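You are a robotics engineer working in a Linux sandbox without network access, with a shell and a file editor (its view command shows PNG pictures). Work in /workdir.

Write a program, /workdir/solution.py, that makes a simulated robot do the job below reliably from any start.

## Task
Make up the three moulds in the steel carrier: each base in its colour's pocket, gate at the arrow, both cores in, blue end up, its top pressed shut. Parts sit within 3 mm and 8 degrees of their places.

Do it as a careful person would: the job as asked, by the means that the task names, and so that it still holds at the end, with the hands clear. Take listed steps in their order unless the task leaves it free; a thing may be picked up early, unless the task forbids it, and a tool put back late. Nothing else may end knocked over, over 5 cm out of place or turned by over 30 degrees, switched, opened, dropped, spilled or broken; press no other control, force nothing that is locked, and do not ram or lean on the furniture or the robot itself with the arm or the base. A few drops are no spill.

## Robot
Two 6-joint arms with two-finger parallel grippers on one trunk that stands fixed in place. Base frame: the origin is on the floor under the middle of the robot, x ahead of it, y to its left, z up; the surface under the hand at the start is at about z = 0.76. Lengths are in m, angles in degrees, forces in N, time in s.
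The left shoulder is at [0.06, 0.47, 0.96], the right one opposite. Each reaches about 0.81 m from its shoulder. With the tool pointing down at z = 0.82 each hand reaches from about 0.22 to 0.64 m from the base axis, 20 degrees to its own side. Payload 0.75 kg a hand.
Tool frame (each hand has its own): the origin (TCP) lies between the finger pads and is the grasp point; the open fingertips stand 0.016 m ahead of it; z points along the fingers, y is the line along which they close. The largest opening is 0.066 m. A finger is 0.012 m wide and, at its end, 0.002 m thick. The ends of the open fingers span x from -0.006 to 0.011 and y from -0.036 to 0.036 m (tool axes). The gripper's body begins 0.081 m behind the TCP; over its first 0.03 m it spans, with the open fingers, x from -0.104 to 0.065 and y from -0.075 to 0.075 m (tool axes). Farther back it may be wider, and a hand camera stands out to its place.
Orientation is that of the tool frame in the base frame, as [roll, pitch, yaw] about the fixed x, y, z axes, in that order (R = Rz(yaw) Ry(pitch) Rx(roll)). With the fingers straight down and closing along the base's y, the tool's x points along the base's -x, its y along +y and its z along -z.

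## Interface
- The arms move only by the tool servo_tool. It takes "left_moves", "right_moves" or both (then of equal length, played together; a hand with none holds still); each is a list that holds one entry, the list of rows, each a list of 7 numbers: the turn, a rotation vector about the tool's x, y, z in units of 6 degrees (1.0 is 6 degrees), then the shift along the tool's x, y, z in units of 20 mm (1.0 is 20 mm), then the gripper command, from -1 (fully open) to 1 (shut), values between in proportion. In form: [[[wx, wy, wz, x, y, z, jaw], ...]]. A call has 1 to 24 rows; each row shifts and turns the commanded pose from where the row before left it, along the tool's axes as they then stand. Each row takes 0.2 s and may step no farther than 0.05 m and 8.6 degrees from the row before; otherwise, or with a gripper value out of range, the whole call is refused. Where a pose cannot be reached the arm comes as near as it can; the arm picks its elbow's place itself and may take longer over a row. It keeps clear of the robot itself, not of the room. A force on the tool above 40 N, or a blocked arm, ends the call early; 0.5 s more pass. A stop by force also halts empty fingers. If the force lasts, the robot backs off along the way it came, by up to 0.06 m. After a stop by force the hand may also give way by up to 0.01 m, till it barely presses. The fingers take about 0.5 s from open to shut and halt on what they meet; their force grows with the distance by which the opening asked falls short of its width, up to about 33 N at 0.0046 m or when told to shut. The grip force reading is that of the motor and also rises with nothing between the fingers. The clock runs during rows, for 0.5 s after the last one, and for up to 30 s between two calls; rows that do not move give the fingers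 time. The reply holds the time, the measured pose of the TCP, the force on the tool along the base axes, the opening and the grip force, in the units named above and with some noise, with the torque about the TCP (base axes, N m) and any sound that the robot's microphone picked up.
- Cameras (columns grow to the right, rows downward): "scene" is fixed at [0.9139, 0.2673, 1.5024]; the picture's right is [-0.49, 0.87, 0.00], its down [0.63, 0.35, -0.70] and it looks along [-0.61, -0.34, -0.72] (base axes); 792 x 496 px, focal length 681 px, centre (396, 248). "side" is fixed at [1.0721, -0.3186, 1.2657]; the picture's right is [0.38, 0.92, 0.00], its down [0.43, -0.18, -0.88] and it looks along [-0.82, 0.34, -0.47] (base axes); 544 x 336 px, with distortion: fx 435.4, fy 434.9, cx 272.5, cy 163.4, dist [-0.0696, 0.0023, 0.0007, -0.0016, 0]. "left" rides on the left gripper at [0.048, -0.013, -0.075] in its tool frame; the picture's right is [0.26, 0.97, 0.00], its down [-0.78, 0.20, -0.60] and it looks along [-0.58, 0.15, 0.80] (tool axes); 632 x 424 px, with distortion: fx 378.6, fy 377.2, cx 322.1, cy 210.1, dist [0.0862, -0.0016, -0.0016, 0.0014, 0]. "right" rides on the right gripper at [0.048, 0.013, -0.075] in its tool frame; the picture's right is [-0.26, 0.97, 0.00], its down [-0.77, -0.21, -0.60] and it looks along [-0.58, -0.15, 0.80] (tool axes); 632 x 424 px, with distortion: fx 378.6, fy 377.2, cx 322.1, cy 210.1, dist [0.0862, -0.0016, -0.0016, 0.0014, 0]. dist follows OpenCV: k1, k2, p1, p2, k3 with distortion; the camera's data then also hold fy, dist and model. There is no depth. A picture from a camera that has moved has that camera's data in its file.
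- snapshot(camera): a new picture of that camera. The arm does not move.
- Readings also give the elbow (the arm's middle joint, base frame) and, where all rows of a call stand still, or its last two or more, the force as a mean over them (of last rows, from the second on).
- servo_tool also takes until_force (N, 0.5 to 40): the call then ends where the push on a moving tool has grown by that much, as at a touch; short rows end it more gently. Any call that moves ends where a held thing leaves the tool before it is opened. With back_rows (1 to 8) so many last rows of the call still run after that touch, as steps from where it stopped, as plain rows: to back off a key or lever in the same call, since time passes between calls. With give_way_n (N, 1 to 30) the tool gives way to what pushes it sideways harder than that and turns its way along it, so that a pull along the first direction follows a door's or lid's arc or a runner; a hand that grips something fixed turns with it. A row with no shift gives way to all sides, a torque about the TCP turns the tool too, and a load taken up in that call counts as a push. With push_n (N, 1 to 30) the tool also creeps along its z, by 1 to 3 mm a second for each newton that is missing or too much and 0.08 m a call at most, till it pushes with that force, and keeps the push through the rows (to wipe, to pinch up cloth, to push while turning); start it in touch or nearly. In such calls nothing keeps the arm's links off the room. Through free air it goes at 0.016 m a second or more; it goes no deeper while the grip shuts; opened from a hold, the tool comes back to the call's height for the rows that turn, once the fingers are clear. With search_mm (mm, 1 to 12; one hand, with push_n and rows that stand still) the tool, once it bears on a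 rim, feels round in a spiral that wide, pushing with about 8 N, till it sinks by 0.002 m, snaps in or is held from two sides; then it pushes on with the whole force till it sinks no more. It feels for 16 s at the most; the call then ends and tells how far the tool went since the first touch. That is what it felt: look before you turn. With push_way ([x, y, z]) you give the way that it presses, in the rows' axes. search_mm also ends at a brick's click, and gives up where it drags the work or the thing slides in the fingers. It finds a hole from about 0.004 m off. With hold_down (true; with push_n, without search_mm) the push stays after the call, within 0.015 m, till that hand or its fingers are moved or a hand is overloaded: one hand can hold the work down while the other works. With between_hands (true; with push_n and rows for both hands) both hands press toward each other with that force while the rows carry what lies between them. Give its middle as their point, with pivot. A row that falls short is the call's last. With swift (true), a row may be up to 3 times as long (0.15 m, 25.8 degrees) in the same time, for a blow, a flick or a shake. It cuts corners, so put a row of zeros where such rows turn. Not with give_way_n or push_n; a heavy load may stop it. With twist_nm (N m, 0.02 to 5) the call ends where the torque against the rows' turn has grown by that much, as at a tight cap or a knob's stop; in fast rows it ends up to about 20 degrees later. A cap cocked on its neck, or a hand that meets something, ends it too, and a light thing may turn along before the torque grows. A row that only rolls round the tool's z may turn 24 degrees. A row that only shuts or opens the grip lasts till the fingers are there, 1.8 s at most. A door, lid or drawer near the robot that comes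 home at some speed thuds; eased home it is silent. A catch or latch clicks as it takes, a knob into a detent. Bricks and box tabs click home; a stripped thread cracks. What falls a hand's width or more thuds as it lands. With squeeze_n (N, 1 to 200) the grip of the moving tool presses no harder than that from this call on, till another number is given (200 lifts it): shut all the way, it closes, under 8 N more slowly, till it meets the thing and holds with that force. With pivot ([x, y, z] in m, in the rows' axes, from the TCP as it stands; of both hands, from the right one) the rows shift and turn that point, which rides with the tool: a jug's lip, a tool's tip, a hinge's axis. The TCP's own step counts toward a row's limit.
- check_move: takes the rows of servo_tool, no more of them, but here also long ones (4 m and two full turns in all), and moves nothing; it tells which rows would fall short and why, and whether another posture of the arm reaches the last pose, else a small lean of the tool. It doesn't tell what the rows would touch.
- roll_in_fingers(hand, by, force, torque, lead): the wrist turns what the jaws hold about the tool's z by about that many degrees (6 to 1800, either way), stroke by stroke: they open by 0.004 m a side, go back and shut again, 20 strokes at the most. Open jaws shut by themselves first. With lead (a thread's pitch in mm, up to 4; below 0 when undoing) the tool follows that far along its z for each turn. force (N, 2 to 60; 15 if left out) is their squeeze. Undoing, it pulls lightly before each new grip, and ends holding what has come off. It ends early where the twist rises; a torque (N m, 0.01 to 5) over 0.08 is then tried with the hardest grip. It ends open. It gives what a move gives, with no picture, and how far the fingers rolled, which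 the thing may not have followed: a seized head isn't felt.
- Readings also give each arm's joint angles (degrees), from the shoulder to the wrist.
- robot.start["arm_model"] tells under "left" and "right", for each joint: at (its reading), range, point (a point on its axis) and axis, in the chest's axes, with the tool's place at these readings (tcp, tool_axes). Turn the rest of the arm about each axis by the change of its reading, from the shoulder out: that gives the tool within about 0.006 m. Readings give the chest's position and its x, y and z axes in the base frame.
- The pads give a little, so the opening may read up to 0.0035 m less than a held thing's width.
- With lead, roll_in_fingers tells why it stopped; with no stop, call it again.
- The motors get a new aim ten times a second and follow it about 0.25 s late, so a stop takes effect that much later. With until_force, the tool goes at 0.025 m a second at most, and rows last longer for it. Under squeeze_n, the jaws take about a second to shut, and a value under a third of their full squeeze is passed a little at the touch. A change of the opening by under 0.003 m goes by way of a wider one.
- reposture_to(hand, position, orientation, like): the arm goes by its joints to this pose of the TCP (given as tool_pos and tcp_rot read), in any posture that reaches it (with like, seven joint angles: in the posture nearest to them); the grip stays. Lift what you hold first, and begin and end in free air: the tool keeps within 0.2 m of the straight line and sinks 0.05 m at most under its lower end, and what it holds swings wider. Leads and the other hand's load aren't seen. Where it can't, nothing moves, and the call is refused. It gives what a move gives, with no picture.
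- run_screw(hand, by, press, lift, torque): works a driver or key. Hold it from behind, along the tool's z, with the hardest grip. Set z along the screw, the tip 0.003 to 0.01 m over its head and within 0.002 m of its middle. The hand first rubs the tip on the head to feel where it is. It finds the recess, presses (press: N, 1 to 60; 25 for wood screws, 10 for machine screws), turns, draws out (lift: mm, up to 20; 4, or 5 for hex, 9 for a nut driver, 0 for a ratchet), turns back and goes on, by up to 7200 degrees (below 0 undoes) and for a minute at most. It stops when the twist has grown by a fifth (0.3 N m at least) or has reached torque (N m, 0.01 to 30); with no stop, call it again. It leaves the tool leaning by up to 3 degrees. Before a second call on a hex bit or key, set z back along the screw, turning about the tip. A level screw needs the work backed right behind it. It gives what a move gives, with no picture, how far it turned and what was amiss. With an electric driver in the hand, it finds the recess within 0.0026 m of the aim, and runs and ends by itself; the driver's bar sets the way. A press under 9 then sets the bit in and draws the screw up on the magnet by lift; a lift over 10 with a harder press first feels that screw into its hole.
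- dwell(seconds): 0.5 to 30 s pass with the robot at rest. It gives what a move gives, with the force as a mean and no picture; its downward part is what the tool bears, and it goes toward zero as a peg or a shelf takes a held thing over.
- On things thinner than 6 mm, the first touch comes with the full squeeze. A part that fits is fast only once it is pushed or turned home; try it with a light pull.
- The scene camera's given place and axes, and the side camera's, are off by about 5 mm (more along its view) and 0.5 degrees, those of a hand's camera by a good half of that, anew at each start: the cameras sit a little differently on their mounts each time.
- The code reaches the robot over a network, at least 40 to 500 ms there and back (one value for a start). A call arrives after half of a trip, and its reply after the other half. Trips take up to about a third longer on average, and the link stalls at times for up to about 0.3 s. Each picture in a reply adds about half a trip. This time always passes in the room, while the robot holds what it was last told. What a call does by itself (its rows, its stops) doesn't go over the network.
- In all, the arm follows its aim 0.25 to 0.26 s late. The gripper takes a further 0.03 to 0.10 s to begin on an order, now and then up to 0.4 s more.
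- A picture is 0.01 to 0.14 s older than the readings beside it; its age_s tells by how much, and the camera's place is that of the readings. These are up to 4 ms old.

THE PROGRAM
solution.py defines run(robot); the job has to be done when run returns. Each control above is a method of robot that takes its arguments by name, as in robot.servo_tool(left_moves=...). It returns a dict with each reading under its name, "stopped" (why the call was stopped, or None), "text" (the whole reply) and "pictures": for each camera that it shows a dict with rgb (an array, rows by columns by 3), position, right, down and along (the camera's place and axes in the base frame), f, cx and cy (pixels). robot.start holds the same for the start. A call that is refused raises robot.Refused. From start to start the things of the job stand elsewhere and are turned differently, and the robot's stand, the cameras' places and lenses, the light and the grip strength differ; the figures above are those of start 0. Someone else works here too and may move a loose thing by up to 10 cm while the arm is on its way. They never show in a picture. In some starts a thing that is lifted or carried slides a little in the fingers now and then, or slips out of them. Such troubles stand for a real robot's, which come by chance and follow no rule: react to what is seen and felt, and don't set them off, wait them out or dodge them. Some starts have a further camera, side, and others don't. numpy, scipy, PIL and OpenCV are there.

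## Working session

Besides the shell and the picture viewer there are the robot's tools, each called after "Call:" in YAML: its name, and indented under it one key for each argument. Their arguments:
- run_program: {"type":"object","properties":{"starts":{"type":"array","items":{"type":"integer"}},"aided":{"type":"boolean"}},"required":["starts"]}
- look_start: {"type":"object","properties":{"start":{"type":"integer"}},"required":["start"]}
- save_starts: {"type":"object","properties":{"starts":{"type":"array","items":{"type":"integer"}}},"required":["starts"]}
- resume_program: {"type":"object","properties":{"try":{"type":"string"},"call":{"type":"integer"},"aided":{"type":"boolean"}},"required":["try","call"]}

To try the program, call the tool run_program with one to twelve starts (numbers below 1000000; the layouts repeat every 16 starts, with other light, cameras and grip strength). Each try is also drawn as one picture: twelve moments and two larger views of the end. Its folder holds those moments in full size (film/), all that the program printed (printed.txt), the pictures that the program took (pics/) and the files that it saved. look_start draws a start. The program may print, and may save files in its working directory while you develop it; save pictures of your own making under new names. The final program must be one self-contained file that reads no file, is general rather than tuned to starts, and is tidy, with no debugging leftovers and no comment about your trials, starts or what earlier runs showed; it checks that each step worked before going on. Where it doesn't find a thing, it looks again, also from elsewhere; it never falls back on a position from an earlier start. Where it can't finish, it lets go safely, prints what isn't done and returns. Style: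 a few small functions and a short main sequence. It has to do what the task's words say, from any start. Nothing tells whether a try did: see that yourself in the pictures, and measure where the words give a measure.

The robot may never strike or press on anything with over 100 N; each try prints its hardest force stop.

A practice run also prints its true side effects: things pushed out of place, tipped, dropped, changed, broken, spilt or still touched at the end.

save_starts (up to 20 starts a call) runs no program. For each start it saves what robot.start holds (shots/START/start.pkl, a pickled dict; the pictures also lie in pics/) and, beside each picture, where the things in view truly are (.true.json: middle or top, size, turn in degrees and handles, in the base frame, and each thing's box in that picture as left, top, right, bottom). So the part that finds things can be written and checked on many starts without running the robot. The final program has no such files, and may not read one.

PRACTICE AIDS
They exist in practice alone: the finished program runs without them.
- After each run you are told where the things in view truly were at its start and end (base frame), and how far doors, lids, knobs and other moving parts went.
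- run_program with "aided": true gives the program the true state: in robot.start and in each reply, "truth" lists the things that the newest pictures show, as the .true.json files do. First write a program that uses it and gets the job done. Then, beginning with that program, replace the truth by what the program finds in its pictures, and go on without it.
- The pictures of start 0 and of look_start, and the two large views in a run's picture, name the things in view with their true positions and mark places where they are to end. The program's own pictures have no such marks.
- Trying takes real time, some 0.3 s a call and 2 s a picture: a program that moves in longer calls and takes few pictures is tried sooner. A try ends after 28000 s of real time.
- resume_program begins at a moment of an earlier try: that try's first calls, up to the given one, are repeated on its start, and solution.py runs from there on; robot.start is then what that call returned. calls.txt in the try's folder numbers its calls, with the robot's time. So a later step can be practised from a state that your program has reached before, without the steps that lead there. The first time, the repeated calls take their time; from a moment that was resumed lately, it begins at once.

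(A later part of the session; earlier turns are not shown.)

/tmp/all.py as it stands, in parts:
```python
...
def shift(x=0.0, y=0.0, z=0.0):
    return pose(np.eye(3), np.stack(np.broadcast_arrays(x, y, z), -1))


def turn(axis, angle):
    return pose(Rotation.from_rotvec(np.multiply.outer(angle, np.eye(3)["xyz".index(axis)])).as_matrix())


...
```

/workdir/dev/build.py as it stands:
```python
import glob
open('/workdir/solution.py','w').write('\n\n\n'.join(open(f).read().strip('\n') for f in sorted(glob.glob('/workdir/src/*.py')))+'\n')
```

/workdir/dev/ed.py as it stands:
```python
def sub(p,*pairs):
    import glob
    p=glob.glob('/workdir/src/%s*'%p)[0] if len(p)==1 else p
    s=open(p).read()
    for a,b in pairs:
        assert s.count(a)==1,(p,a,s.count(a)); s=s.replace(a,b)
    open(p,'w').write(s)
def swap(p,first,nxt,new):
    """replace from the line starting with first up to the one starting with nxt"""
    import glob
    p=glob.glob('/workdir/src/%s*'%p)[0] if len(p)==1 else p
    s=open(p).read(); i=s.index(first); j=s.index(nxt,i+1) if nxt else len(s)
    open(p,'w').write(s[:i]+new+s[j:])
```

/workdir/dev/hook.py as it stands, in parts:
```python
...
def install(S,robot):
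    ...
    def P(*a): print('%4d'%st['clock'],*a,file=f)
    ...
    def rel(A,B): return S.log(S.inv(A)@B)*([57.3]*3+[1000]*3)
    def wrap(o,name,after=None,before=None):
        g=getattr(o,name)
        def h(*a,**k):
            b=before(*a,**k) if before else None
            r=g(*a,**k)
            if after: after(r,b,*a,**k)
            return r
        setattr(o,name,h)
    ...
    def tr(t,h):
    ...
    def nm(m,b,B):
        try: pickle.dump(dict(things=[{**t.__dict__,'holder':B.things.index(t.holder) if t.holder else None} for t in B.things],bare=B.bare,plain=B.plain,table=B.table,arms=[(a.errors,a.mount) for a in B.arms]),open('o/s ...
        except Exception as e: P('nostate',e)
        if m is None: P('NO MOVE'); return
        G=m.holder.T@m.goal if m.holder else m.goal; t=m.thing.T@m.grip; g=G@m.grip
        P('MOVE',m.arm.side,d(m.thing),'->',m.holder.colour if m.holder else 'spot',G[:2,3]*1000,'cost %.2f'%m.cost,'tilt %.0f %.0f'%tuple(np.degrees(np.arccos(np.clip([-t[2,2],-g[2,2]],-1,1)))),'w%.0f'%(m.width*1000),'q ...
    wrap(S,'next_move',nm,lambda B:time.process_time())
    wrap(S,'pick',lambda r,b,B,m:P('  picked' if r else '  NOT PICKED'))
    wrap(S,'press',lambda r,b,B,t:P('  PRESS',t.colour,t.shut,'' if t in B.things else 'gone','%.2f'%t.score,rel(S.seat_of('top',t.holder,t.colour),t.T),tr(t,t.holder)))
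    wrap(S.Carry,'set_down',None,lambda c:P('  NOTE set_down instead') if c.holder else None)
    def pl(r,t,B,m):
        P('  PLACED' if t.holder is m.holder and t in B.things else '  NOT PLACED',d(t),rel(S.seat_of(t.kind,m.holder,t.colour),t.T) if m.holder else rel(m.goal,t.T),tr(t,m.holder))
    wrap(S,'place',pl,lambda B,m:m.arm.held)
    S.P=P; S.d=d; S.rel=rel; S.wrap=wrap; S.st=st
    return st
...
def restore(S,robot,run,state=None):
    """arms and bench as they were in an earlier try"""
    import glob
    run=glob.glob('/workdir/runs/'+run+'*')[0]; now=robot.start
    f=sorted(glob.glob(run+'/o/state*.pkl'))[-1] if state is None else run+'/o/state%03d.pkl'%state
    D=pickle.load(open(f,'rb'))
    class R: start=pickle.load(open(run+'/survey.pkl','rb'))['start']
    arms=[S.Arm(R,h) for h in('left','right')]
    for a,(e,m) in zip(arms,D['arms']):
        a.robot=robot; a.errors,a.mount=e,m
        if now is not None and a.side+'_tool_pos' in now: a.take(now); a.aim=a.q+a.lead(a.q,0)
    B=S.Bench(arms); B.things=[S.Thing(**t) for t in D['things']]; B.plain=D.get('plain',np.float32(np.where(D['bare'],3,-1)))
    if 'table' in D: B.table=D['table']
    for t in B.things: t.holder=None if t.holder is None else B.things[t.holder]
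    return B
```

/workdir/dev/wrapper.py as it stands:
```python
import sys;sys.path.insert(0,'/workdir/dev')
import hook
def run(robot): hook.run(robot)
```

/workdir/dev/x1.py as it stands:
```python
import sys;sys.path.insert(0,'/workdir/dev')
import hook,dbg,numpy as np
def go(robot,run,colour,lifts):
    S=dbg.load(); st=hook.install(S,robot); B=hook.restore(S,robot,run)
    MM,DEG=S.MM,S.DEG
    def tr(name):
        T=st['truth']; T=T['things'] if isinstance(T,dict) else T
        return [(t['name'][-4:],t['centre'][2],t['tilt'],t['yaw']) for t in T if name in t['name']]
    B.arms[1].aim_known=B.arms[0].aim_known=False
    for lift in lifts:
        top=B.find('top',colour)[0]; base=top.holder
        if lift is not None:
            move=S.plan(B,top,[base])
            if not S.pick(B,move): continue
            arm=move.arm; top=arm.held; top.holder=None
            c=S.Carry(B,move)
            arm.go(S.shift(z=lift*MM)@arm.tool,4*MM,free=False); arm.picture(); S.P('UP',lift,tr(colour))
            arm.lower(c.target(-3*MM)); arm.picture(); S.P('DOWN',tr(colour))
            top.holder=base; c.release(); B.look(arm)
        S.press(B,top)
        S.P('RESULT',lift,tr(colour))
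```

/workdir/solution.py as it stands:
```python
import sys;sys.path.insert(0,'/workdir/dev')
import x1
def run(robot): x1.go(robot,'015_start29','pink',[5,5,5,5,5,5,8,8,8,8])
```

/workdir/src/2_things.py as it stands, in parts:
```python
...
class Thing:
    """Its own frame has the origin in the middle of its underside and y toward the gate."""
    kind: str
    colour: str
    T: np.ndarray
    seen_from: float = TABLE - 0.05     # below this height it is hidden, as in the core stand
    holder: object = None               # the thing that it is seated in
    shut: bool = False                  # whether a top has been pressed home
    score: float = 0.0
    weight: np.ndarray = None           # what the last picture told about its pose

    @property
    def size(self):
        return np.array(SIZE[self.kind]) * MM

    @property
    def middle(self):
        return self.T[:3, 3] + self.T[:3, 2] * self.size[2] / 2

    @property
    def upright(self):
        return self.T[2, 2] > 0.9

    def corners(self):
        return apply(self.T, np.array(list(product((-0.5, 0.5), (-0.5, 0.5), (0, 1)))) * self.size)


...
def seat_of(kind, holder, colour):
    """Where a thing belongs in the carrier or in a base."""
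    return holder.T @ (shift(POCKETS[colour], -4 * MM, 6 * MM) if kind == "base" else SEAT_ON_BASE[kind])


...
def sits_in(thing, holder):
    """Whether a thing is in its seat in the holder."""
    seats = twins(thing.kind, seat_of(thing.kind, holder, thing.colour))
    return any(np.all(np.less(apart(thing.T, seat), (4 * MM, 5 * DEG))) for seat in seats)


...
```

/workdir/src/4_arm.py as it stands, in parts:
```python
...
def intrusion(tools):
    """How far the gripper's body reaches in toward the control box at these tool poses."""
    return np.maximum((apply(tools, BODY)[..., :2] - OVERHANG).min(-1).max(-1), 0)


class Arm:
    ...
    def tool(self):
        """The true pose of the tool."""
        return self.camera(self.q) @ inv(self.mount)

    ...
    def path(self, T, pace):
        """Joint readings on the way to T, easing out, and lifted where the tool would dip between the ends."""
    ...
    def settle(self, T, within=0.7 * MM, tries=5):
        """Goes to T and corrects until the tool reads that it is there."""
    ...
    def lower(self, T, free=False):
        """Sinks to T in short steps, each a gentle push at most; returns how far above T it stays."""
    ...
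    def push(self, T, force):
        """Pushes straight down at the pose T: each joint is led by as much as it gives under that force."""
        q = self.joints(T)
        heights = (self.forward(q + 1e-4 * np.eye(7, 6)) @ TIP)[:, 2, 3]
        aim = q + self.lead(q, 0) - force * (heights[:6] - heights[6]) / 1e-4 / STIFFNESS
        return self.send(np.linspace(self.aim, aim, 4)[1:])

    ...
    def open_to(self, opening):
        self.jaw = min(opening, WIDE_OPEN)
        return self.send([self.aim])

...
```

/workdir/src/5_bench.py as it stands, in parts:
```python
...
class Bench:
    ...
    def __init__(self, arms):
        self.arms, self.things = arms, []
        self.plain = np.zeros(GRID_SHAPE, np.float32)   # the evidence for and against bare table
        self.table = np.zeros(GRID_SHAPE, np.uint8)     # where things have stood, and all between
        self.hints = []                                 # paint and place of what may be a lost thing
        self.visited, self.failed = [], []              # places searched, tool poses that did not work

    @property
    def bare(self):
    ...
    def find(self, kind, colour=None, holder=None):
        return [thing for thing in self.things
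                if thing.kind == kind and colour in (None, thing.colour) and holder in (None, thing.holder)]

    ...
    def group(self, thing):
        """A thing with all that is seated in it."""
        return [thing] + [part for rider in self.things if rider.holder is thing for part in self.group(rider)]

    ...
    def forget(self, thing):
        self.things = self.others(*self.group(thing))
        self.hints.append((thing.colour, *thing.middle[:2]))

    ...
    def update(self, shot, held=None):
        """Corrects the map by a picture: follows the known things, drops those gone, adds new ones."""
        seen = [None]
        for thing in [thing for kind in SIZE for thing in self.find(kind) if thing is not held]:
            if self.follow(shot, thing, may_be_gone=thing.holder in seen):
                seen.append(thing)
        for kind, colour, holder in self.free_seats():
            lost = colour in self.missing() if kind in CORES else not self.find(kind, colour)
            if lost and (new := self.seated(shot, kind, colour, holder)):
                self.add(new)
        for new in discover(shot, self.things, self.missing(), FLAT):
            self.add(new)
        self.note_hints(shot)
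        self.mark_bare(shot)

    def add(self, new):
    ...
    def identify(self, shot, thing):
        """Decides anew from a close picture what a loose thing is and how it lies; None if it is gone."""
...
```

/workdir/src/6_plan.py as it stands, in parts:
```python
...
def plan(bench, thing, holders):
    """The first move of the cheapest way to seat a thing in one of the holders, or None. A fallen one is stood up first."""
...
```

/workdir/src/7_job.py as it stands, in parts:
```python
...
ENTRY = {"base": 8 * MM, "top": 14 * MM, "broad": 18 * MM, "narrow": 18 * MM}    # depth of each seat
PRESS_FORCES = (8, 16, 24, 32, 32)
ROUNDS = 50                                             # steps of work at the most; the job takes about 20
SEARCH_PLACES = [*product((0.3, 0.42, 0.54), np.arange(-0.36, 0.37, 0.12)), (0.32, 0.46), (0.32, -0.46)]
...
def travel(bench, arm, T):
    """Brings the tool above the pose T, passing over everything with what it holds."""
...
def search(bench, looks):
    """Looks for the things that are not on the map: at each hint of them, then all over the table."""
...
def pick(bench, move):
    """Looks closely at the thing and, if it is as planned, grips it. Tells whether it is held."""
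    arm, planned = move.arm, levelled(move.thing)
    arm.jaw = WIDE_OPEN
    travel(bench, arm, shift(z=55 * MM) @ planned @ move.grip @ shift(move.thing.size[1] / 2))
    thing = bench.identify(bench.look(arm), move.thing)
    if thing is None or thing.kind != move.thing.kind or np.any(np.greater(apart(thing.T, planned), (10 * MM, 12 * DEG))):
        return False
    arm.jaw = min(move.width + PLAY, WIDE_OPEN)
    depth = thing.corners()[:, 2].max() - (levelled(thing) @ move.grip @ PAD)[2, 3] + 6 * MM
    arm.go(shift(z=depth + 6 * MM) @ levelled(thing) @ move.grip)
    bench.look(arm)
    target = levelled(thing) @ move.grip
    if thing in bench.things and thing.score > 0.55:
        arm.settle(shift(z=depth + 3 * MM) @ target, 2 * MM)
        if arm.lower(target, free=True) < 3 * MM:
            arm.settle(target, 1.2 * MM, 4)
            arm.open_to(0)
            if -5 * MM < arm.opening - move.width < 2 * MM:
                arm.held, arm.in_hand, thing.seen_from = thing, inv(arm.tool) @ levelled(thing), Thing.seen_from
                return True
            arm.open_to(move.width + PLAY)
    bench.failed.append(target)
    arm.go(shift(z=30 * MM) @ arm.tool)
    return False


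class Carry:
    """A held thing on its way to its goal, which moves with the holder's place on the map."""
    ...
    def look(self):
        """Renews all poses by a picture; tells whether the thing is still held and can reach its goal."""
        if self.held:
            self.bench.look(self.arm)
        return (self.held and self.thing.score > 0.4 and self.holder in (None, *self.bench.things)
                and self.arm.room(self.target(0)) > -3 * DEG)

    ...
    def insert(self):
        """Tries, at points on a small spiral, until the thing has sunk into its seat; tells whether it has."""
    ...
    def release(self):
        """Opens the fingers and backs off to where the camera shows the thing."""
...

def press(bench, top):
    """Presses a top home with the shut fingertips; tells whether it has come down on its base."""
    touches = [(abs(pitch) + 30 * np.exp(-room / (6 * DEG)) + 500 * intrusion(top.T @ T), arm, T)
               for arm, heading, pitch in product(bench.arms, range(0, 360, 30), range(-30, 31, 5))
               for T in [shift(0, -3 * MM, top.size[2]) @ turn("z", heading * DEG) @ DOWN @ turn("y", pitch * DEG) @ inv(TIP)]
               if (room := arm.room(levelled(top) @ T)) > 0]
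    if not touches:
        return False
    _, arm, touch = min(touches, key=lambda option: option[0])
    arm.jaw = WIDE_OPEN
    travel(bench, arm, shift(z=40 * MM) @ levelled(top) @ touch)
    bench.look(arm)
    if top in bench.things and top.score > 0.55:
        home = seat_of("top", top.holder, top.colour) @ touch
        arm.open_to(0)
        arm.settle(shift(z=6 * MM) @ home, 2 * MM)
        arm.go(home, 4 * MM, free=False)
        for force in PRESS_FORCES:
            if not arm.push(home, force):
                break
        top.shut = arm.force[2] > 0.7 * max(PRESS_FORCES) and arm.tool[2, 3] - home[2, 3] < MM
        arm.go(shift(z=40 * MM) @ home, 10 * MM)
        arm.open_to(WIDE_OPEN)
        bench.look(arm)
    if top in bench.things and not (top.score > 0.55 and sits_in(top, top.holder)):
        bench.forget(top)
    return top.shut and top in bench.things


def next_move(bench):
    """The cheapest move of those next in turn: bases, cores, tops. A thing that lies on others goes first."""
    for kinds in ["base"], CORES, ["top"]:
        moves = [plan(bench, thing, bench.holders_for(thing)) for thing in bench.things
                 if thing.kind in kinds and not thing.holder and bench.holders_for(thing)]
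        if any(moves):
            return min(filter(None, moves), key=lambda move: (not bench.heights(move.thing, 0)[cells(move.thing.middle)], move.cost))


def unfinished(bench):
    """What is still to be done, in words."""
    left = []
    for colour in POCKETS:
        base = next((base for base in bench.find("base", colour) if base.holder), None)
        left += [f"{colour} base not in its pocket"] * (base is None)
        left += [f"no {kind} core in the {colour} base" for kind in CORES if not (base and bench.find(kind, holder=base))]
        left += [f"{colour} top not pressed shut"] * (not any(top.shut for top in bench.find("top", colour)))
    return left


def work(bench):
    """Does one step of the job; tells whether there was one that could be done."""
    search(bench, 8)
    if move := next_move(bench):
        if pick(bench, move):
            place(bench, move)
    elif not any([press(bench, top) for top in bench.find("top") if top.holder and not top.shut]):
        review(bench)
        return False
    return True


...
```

```bash
cd /workdir; cp -r src /tmp/src015; cat dev/ed.py; python3 - <<'E'
import sys;sys.path.insert(0,'/workdir/dev')
from ed import sub,swap
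sub('2',("    shut: bool = False                  # whether a top has been pressed home\n","    home: bool = False                  # whether a base or a top has been pressed home\n"))
sub('5',("""        self.visited, self.failed = [], []              # places searched, tool poses that did not work
""","""        self.visited, self.failed = [], []              # places searched, tool poses that did not work
        self.stances, self.faces = {}, {}               # how each mould is pressed, and how high its base is felt
"""),
("""                self.add(new)
                return new
        return thing if matches else None
""","""                self.add(new)
                return new
        if not matches and thing in self.things:
            self.forget(thing)
        return thing if matches else None
"""))
sub('7',("""PRESS_FORCES = (8, 16, 24, 32, 32)
""","""PRESS_SPOT = {"base": shift(15 * MM, -6 * MM, 26 * MM), "top": shift(0, -3 * MM, 20 * MM)}
PRESS_FORCES = (8, 16, 24, 32, 32)
SHUT = 0.6 * MM                                         # the widest gap under a top that is shut
"""),
("""    thing = bench.identify(bench.look(arm), move.thing)
    if thing is None or""","""    thing = bench.identify(bench.look(arm), move.thing)
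    if thing is None:
        bench.failed.append(planned @ move.grip)
    if thing is None or"""),
("""not any(top.shut for top""","""not any(top.home for top"""),
("""    search(bench, 8)
    if move""","""    search(bench, 8)
    for base in bench.find("base"):
        if base.holder and not base.home and bench.group(base) == [base]:
            press(bench, base)
    if move"""),
("""any([press(bench, top) for top in bench.find("top") if top.holder and not top.shut])""","""any([shut(bench, top) for top in bench.find("top") if top.holder and not top.home])"""))
swap('7','def press(','def next_move(','''def stance(bench, spot):
    """The arm and the tool's pose, in the frame of a spot on a mould, for pressing there with the fingertips."""
    options = [(abs(pitch) + 30 * np.exp(-room / (6 * DEG)) + 500 * intrusion(spot @ T), arm, T)
               for arm, heading, pitch in product(bench.arms, range(0, 360, 30), range(-30, 31, 5))
               for T in [turn("z", heading * DEG) @ DOWN @ turn("y", pitch * DEG) @ inv(TIP)]
               for room in [arm.room(shift(z=np.array([0, 0.04])) @ spot @ T).min()]]
    return min(options, key=lambda option: option[0])[1:]


def press(bench, thing):
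    """Presses a seated base or top with the shut fingertips; tells whether it is home.

    Both halves of a mould are pressed in the same stance, so that their heights as felt give the gap.
    """
    def spot():
        return seat_of(thing.kind, thing.holder, thing.colour) @ PRESS_SPOT[thing.kind]

    if thing.kind == "base" or thing.colour not in bench.stances:
        bench.stances[thing.colour] = stance(bench, spot())
    arm, touch = bench.stances[thing.colour]
    arm.jaw = WIDE_OPEN
    travel(bench, arm, shift(z=40 * MM) @ spot() @ touch)
    bench.look(arm)
    if thing in bench.things and thing.score > 0.55:
        target = spot() @ touch
        arm.open_to(0)
        arm.settle(shift(z=6 * MM) @ target, 1.5 * MM)
        arm.go(target, 4 * MM, free=False)
        if all(arm.push(target, force) for force in PRESS_FORCES) and arm.force[2] > max(PRESS_FORCES) / 2:
            face = (arm.tool @ TIP)[2, 3] - thing.size[2] * (thing.kind == "top")
            if thing.kind == "base" or thing.colour not in bench.faces:
                bench.faces[thing.colour] = face
            thing.home = face - bench.faces[thing.colour] < SHUT and arm.tool[2, 3] - target[2, 3] < 4 * MM
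        arm.go(shift(z=40 * MM) @ target, 10 * MM)
        arm.open_to(WIDE_OPEN)
        bench.look(arm)
    if thing in bench.things and not (thing.score > 0.55 and sits_in(thing, thing.holder)):
        bench.forget(thing)
    return thing.home and thing in bench.things


def shut(bench, top):
    """Presses a top shut; tells whether it is. One that has jammed is lifted a little and lowered anew."""
    if press(bench, top):
        return True
    move = top in bench.things and plan(bench, top, [top.holder])
    if move and move.holder and pick(bench, move):
        carry = Carry(bench, move)
        carry.arm.go(shift(z=5 * MM) @ carry.arm.tool, 4 * MM, free=False)
        carry.arm.lower(carry.target(-3 * MM))
        carry.release()
        bench.look(carry.arm)
    return False


''')
E
sed -n '/^def stance/,/^def next_move/p' src/7_job.py | tail -20; grep -n "shut" dev/*.py | cut -c1-120
```

```text
def sub(p,*pairs):
    import glob
    p=glob.glob('/workdir/src/%s*'%p)[0] if len(p)==1 else p
    s=open(p).read()
    for a,b in pairs:
        assert s.count(a)==1,(p,a,s.count(a)); s=s.replace(a,b)
    open(p,'w').write(s)
def swap(p,first,nxt,new):
    """replace from the line starting with first up to the one starting with nxt"""
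    import glob
    p=glob.glob('/workdir/src/%s*'%p)[0] if len(p)==1 else p
    s=open(p).read(); i=s.index(first); j=s.index(nxt,i+1) if nxt else len(s)
    open(p,'w').write(s[:i]+new+s[j:])
    if thing in bench.things and not (thing.score > 0.55 and sits_in(thing, thing.holder)):
        bench.forget(thing)
    return thing.home and thing in bench.things


def shut(bench, top):
    """Presses a top shut; tells whether it is. One that has jammed is lifted a little and lowered anew."""
    if press(bench, top):
        return True
    move = top in bench.things and plan(bench, top, [top.holder])
    if move and move.holder and pick(bench, move):
        carry = Carry(bench, move)
        carry.arm.go(shift(z=5 * MM) @ carry.arm.tool, 4 * MM, free=False)
        carry.arm.lower(carry.target(-3 * MM))
        carry.release()
        bench.look(carry.arm)
    return False


def next_move(bench):
dev/hook.py:81:    wrap(S,'press',lambda r,b,B,t:P('  PRESS',t.colour,t.shut,'' if t in B.things else 'gone','%.2f'%t.sc
```

```bash
cd /workdir; python3 - <<'E'
import sys;sys.path.insert(0,'/workdir/dev')
from ed import sub,swap
sub('7',("""        bench.failed.append(planned @ move.grip)
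    if thing is None or thing.kind""","""        bench.failed.append(planned @ move.grip)
        return False
    if thing.kind"""),
("""    if thing in bench.things and not (thing.score > 0.55 and sits_in(thing, thing.holder)):
        bench.forget(thing)
    return thing.home and thing in bench.things
""","""    return thing.home and thing in bench.things
"""),
("""    if press(bench, top):
        return True
    move = top in bench.things and plan(bench, top, [top.holder])
    if move and move.holder and pick(bench, move):
""","""    pressed = press(bench, top)
    if top not in bench.things:
        return False
    if top.score < 0.55 or not sits_in(top, top.holder):
        bench.forget(top)
    elif not pressed and (move := plan(bench, top, [top.holder])) and move.holder and pick(bench, move):
"""),
("""        bench.look(carry.arm)
    return False
""","""        bench.look(carry.arm)
    return pressed and top in bench.things
"""))
sub('/workdir/dev/hook.py',("P('  PRESS',t.colour,t.shut,","P('  PRESS',t.kind,t.colour,t.home,'gap %.2f'%((st.get('tip',0)-.02*(t.kind=='top')-B.faces.get(t.colour,0))*1000),"),
("rel(S.seat_of('top',t.holder,t.colour),t.T),tr(t,t.holder)))","rel(S.seat_of(t.kind,t.holder,t.colour),t.T),tr(t,t.holder)))\n    wrap(S.Arm,'push',lambda r,b,a,T,f:st.update(tip=(a.tool@S.TIP)[2,3]))"),
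("B.things=[S.Thing(**t) for t in D['things']];","B.things=[S.Thing(**{('home' if k=='shut' else k):v for k,v in t.items()}) for t in D['things']];"))
E
python3 - <<'E'
import sys;sys.path.insert(0,'/workdir/dev')
from ed import sub,swap
sub('7',('''    """Presses a seated base or top with the shut fingertips; tells whether it is home.
''','''    """Presses a seated base or top with the shut fingertips, and notes whether it is home.
'''),("""        bench.look(arm)
    return thing.home and thing in bench.things
""","""        bench.look(arm)
"""),("    pressed = press(bench, top)\n","    press(bench, top)\n"),("elif not pressed and","elif not top.home and"),("return pressed and top in","return top.home and top in"))
E
sed -n '/^def stance/,/^def next_move/p' src/7_job.py; python3 dev/build.py; python3 -c "import solution"; cp solution.py /tmp/sol_a.py
```

```text
def stance(bench, spot):
    """The arm and the tool's pose, in the frame of a spot on a mould, for pressing there with the fingertips."""
    options = [(abs(pitch) + 30 * np.exp(-room / (6 * DEG)) + 500 * intrusion(spot @ T), arm, T)
               for arm, heading, pitch in product(bench.arms, range(0, 360, 30), range(-30, 31, 5))
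               for T in [turn("z", heading * DEG) @ DOWN @ turn("y", pitch * DEG) @ inv(TIP)]
               for room in [arm.room(shift(z=np.array([0, 0.04])) @ spot @ T).min()]]
    return min(options, key=lambda option: option[0])[1:]


def press(bench, thing):
    """Presses a seated base or top with the shut fingertips, and notes whether it is home.

    Both halves of a mould are pressed in the same stance, so that their heights as felt give the gap.
    """
    def spot():
        return seat_of(thing.kind, thing.holder, thing.colour) @ PRESS_SPOT[thing.kind]

    if thing.kind == "base" or thing.colour not in bench.stances:
        bench.stances[thing.colour] = stance(bench, spot())
    arm, touch = bench.stances[thing.colour]
    arm.jaw = WIDE_OPEN
    travel(bench, arm, shift(z=40 * MM) @ spot() @ touch)
    bench.look(arm)
    if thing in bench.things and thing.score > 0.55:
        target = spot() @ touch
        arm.open_to(0)
        arm.settle(shift(z=6 * MM) @ target, 1.5 * MM)
        arm.go(target, 4 * MM, free=False)
        if all(arm.push(target, force) for force in PRESS_FORCES) and arm.force[2] > max(PRESS_FORCES) / 2:
            face = (arm.tool @ TIP)[2, 3] - thing.size[2] * (thing.kind == "top")
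            if thing.kind == "base" or thing.colour not in bench.faces:
                bench.faces[thing.colour] = face
            thing.home = face - bench.faces[thing.colour] < SHUT and arm.tool[2, 3] - target[2, 3] < 4 * MM
        arm.go(shift(z=40 * MM) @ target, 10 * MM)
        arm.open_to(WIDE_OPEN)
        bench.look(arm)


def shut(bench, top):
    """Presses a top shut; tells whether it is. One that has jammed is lifted a little and lowered anew."""
    press(bench, top)
    if top not in bench.things:
        return False
    if top.score < 0.55 or not sits_in(top, top.holder):
        bench.forget(top)
    elif not top.home and (move := plan(bench, top, [top.holder])) and move.holder and pick(bench, move):
        carry = Carry(bench, move)
        carry.arm.go(shift(z=5 * MM) @ carry.arm.tool, 4 * MM, free=False)
        carry.arm.lower(carry.target(-3 * MM))
        carry.release()
        bench.look(carry.arm)
    return top.home and top in bench.things


def next_move(bench):
```

```bash
cd /workdir; sed -i 's/^PRESS_FORCES = .*/PRESS_FORCES = (8, 16, 24, 28, 28)/' src/7_job.py; python3 dev/build.py; python3 -c "import solution"
```

```text
(no output)
```

Call:
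run_program:
  starts: [96,97]

```text
start 96: the program ran to its end; ended at 1196 s after 754 calls; force stops 0; side effects: none; picture: runs/020_start96/film.png
truly, at the start (base frame, m): steel mould carrier middle [0.496, 0.126, 0.767], turned -89.0 degrees; pink mould base middle [0.379, 0.142, 0.774], turned 63.0 degrees; broad blue-tipped core middle [0.526, -0.075, 0.781], turned -90.0 degrees; narrow blue-tipped core middle [0.486, -0.075, 0.781], turned -90.0 degrees; brown mould base middle [0.386, 0.068, 0.774], turned -90.0 degrees; broad blue-tipped core middle [0.569, -0.142, 0.776], turned 137.0 degrees; narrow blue-tipped core middle [0.486, -0.115, 0.781], turned -90.0 degrees; purple mould base middle [0.389, 0.263, 0.774], turned -100.0 degrees; broad blue-tipped core middle [0.535, -0.303, 0.776], turned -128.0 degrees; narrow blue-tipped core middle [0.44, -0.047, 0.776], turned -11.0 degrees; pink mould top middle [0.459, -0.266, 0.77], turned -105.0 degrees; brown mould top middle [0.374, -0.028, 0.77], turned 20.0 degrees; purple mould top middle [0.382, -0.122, 0.77], turned -94.0 degrees; core stand middle [0.506, -0.115, 0.767], turned -90.0 degrees; wax ring middle [0.646, 0.081, 0.767], turned -82.0 degrees; wax ring middle [0.641, 0.04, 0.767], turned -104.0 degrees
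truly, at the end (base frame, m): steel mould carrier middle [0.496, 0.126, 0.767], turned -89.0 degrees; pink mould base middle [0.49, 0.2, 0.78], turned -89.0 degrees; broad blue-tipped core middle [0.496, 0.2, 0.79], turned -89.0 degrees; narrow blue-tipped core middle [0.475, 0.2, 0.79], turned -89.0 degrees; brown mould base middle [0.492, 0.126, 0.78], turned -89.0 degrees; broad blue-tipped core middle [0.499, 0.053, 0.79], turned -89.0 degrees; narrow blue-tipped core middle [0.477, 0.052, 0.79], turned 91.0 degrees; purple mould base middle [0.493, 0.053, 0.78], turned -89.0 degrees; broad blue-tipped core middle [0.497, 0.125, 0.79], turned 91.0 degrees; narrow blue-tipped core middle [0.477, 0.125, 0.79], turned 92.0 degrees; pink mould top middle [0.49, 0.2, 0.802], turned -89.0 degrees; brown mould top middle [0.492, 0.126, 0.802], turned -89.0 degrees; purple mould top middle [0.493, 0.053, 0.802], turned -89.0 degrees; power switch middle [0.595, 0.472, 0.964], turned to 90.0 degrees (shut 0.0, open 90.0); emergency stop middle [0.605, 0.463, 1.057], slid to 0.0 (shut 0.0, open 0.007); core stand middle [0.504, -0.116, 0.767], turned -89.0 degrees
truly, parts that move: power switch turns from 0 (shut) to 90 (open) degrees: 90 at the start, 90 to 90 on the way, 90 at the end; emergency stop slides from 0 (shut) to 7 (open) mm: 0 at the start, 0 to 0 on the way, 0 at the end; bench scale tare button slides from 0 (shut) to 2 (open) mm: -0 at the start, -0 to -0 on the way, -0 at the end
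All three moulds are made up.

start 97: the program ran to its end; ended at 1222 s after 653 calls; force stops 0; side effects: none; picture: runs/020_start97/film.png
truly, at the start (base frame, m): steel mould carrier middle [0.443, 0.195, 0.767], turned -89.0 degrees; pink mould base middle [0.332, 0.181, 0.774], turned -90.0 degrees; broad blue-tipped core middle [0.505, 0.026, 0.776], turned -139.0 degrees; narrow blue-tipped core middle [0.294, -0.037, 0.776], turned 83.0 degrees; brown mould base middle [0.324, 0.11, 0.774], turned -94.0 degrees; broad blue-tipped core middle [0.476, -0.065, 0.781], turned -90.0 degrees; narrow blue-tipped core middle [0.436, -0.065, 0.781], turned -90.0 degrees; purple mould base middle [0.442, 0.365, 0.774], turned 55.0 degrees; broad blue-tipped core middle [0.519, -0.171, 0.776], turned 24.0 degrees; narrow blue-tipped core middle [0.457, -0.185, 0.776], turned 120.0 degrees; pink mould top middle [0.391, -0.195, 0.77], turned 117.0 degrees; brown mould top middle [0.318, 0.041, 0.77], turned 80.0 degrees; purple mould top middle [0.428, 0.043, 0.77], turned -90.0 degrees; talc tin lid middle [0.595, 0.25, 0.778], turned -90.0 degrees; talc tin middle [0.595, 0.25, 0.771], turned -90.0 degrees; wax ring middle [0.596, 0.131, 0.767], turned -82.0 degrees
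truly, at the end (base frame, m): steel mould carrier middle [0.443, 0.195, 0.767], turned -89.0 degrees; pink mould base middle [0.437, 0.27, 0.78], turned -89.0 degrees; broad blue-tipped core middle [0.446, 0.122, 0.79], turned -88.0 degrees; narrow blue-tipped core middle [0.423, 0.196, 0.79], turned -89.0 degrees; brown mould base middle [0.438, 0.196, 0.78], turned -89.0 degrees; broad blue-tipped core middle [0.444, 0.196, 0.79], turned 91.0 degrees; narrow blue-tipped core middle [0.422, 0.27, 0.79], turned -89.0 degrees; purple mould base middle [0.439, 0.122, 0.78], turned -89.0 degrees; broad blue-tipped core middle [0.443, 0.27, 0.79], turned -89.0 degrees; narrow blue-tipped core middle [0.424, 0.122, 0.79], turned -89.0 degrees; pink mould top middle [0.437, 0.27, 0.802], turned -90.0 degrees; brown mould top middle [0.438, 0.196, 0.802], turned -88.0 degrees; purple mould top middle [0.439, 0.122, 0.802], turned -88.0 degrees; emergency stop middle [0.555, 0.513, 1.057], slid to 0.0 (shut 0.0, open 0.007); rubber stamp middle [0.59, -0.29, 0.796], turned -84.0 degrees; talc tin lid middle [0.595, 0.25, 0.778], turned -90.0 degrees
truly, parts that move: emergency stop slides from 0 (shut) to 7 (open) mm: 0 at the start, 0 to 0 on the way, 0 at the end; bench scale tare button slides from 0 (shut) to 2 (open) mm: -0 at the start, -0 to -0 on the way, -0 at the end
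All three moulds are made up.
```

```bash
cd /workdir; cp solution.py /tmp/sol_020.py; cp dev/wrapper.py solution.py
```

```text
(no output)
```

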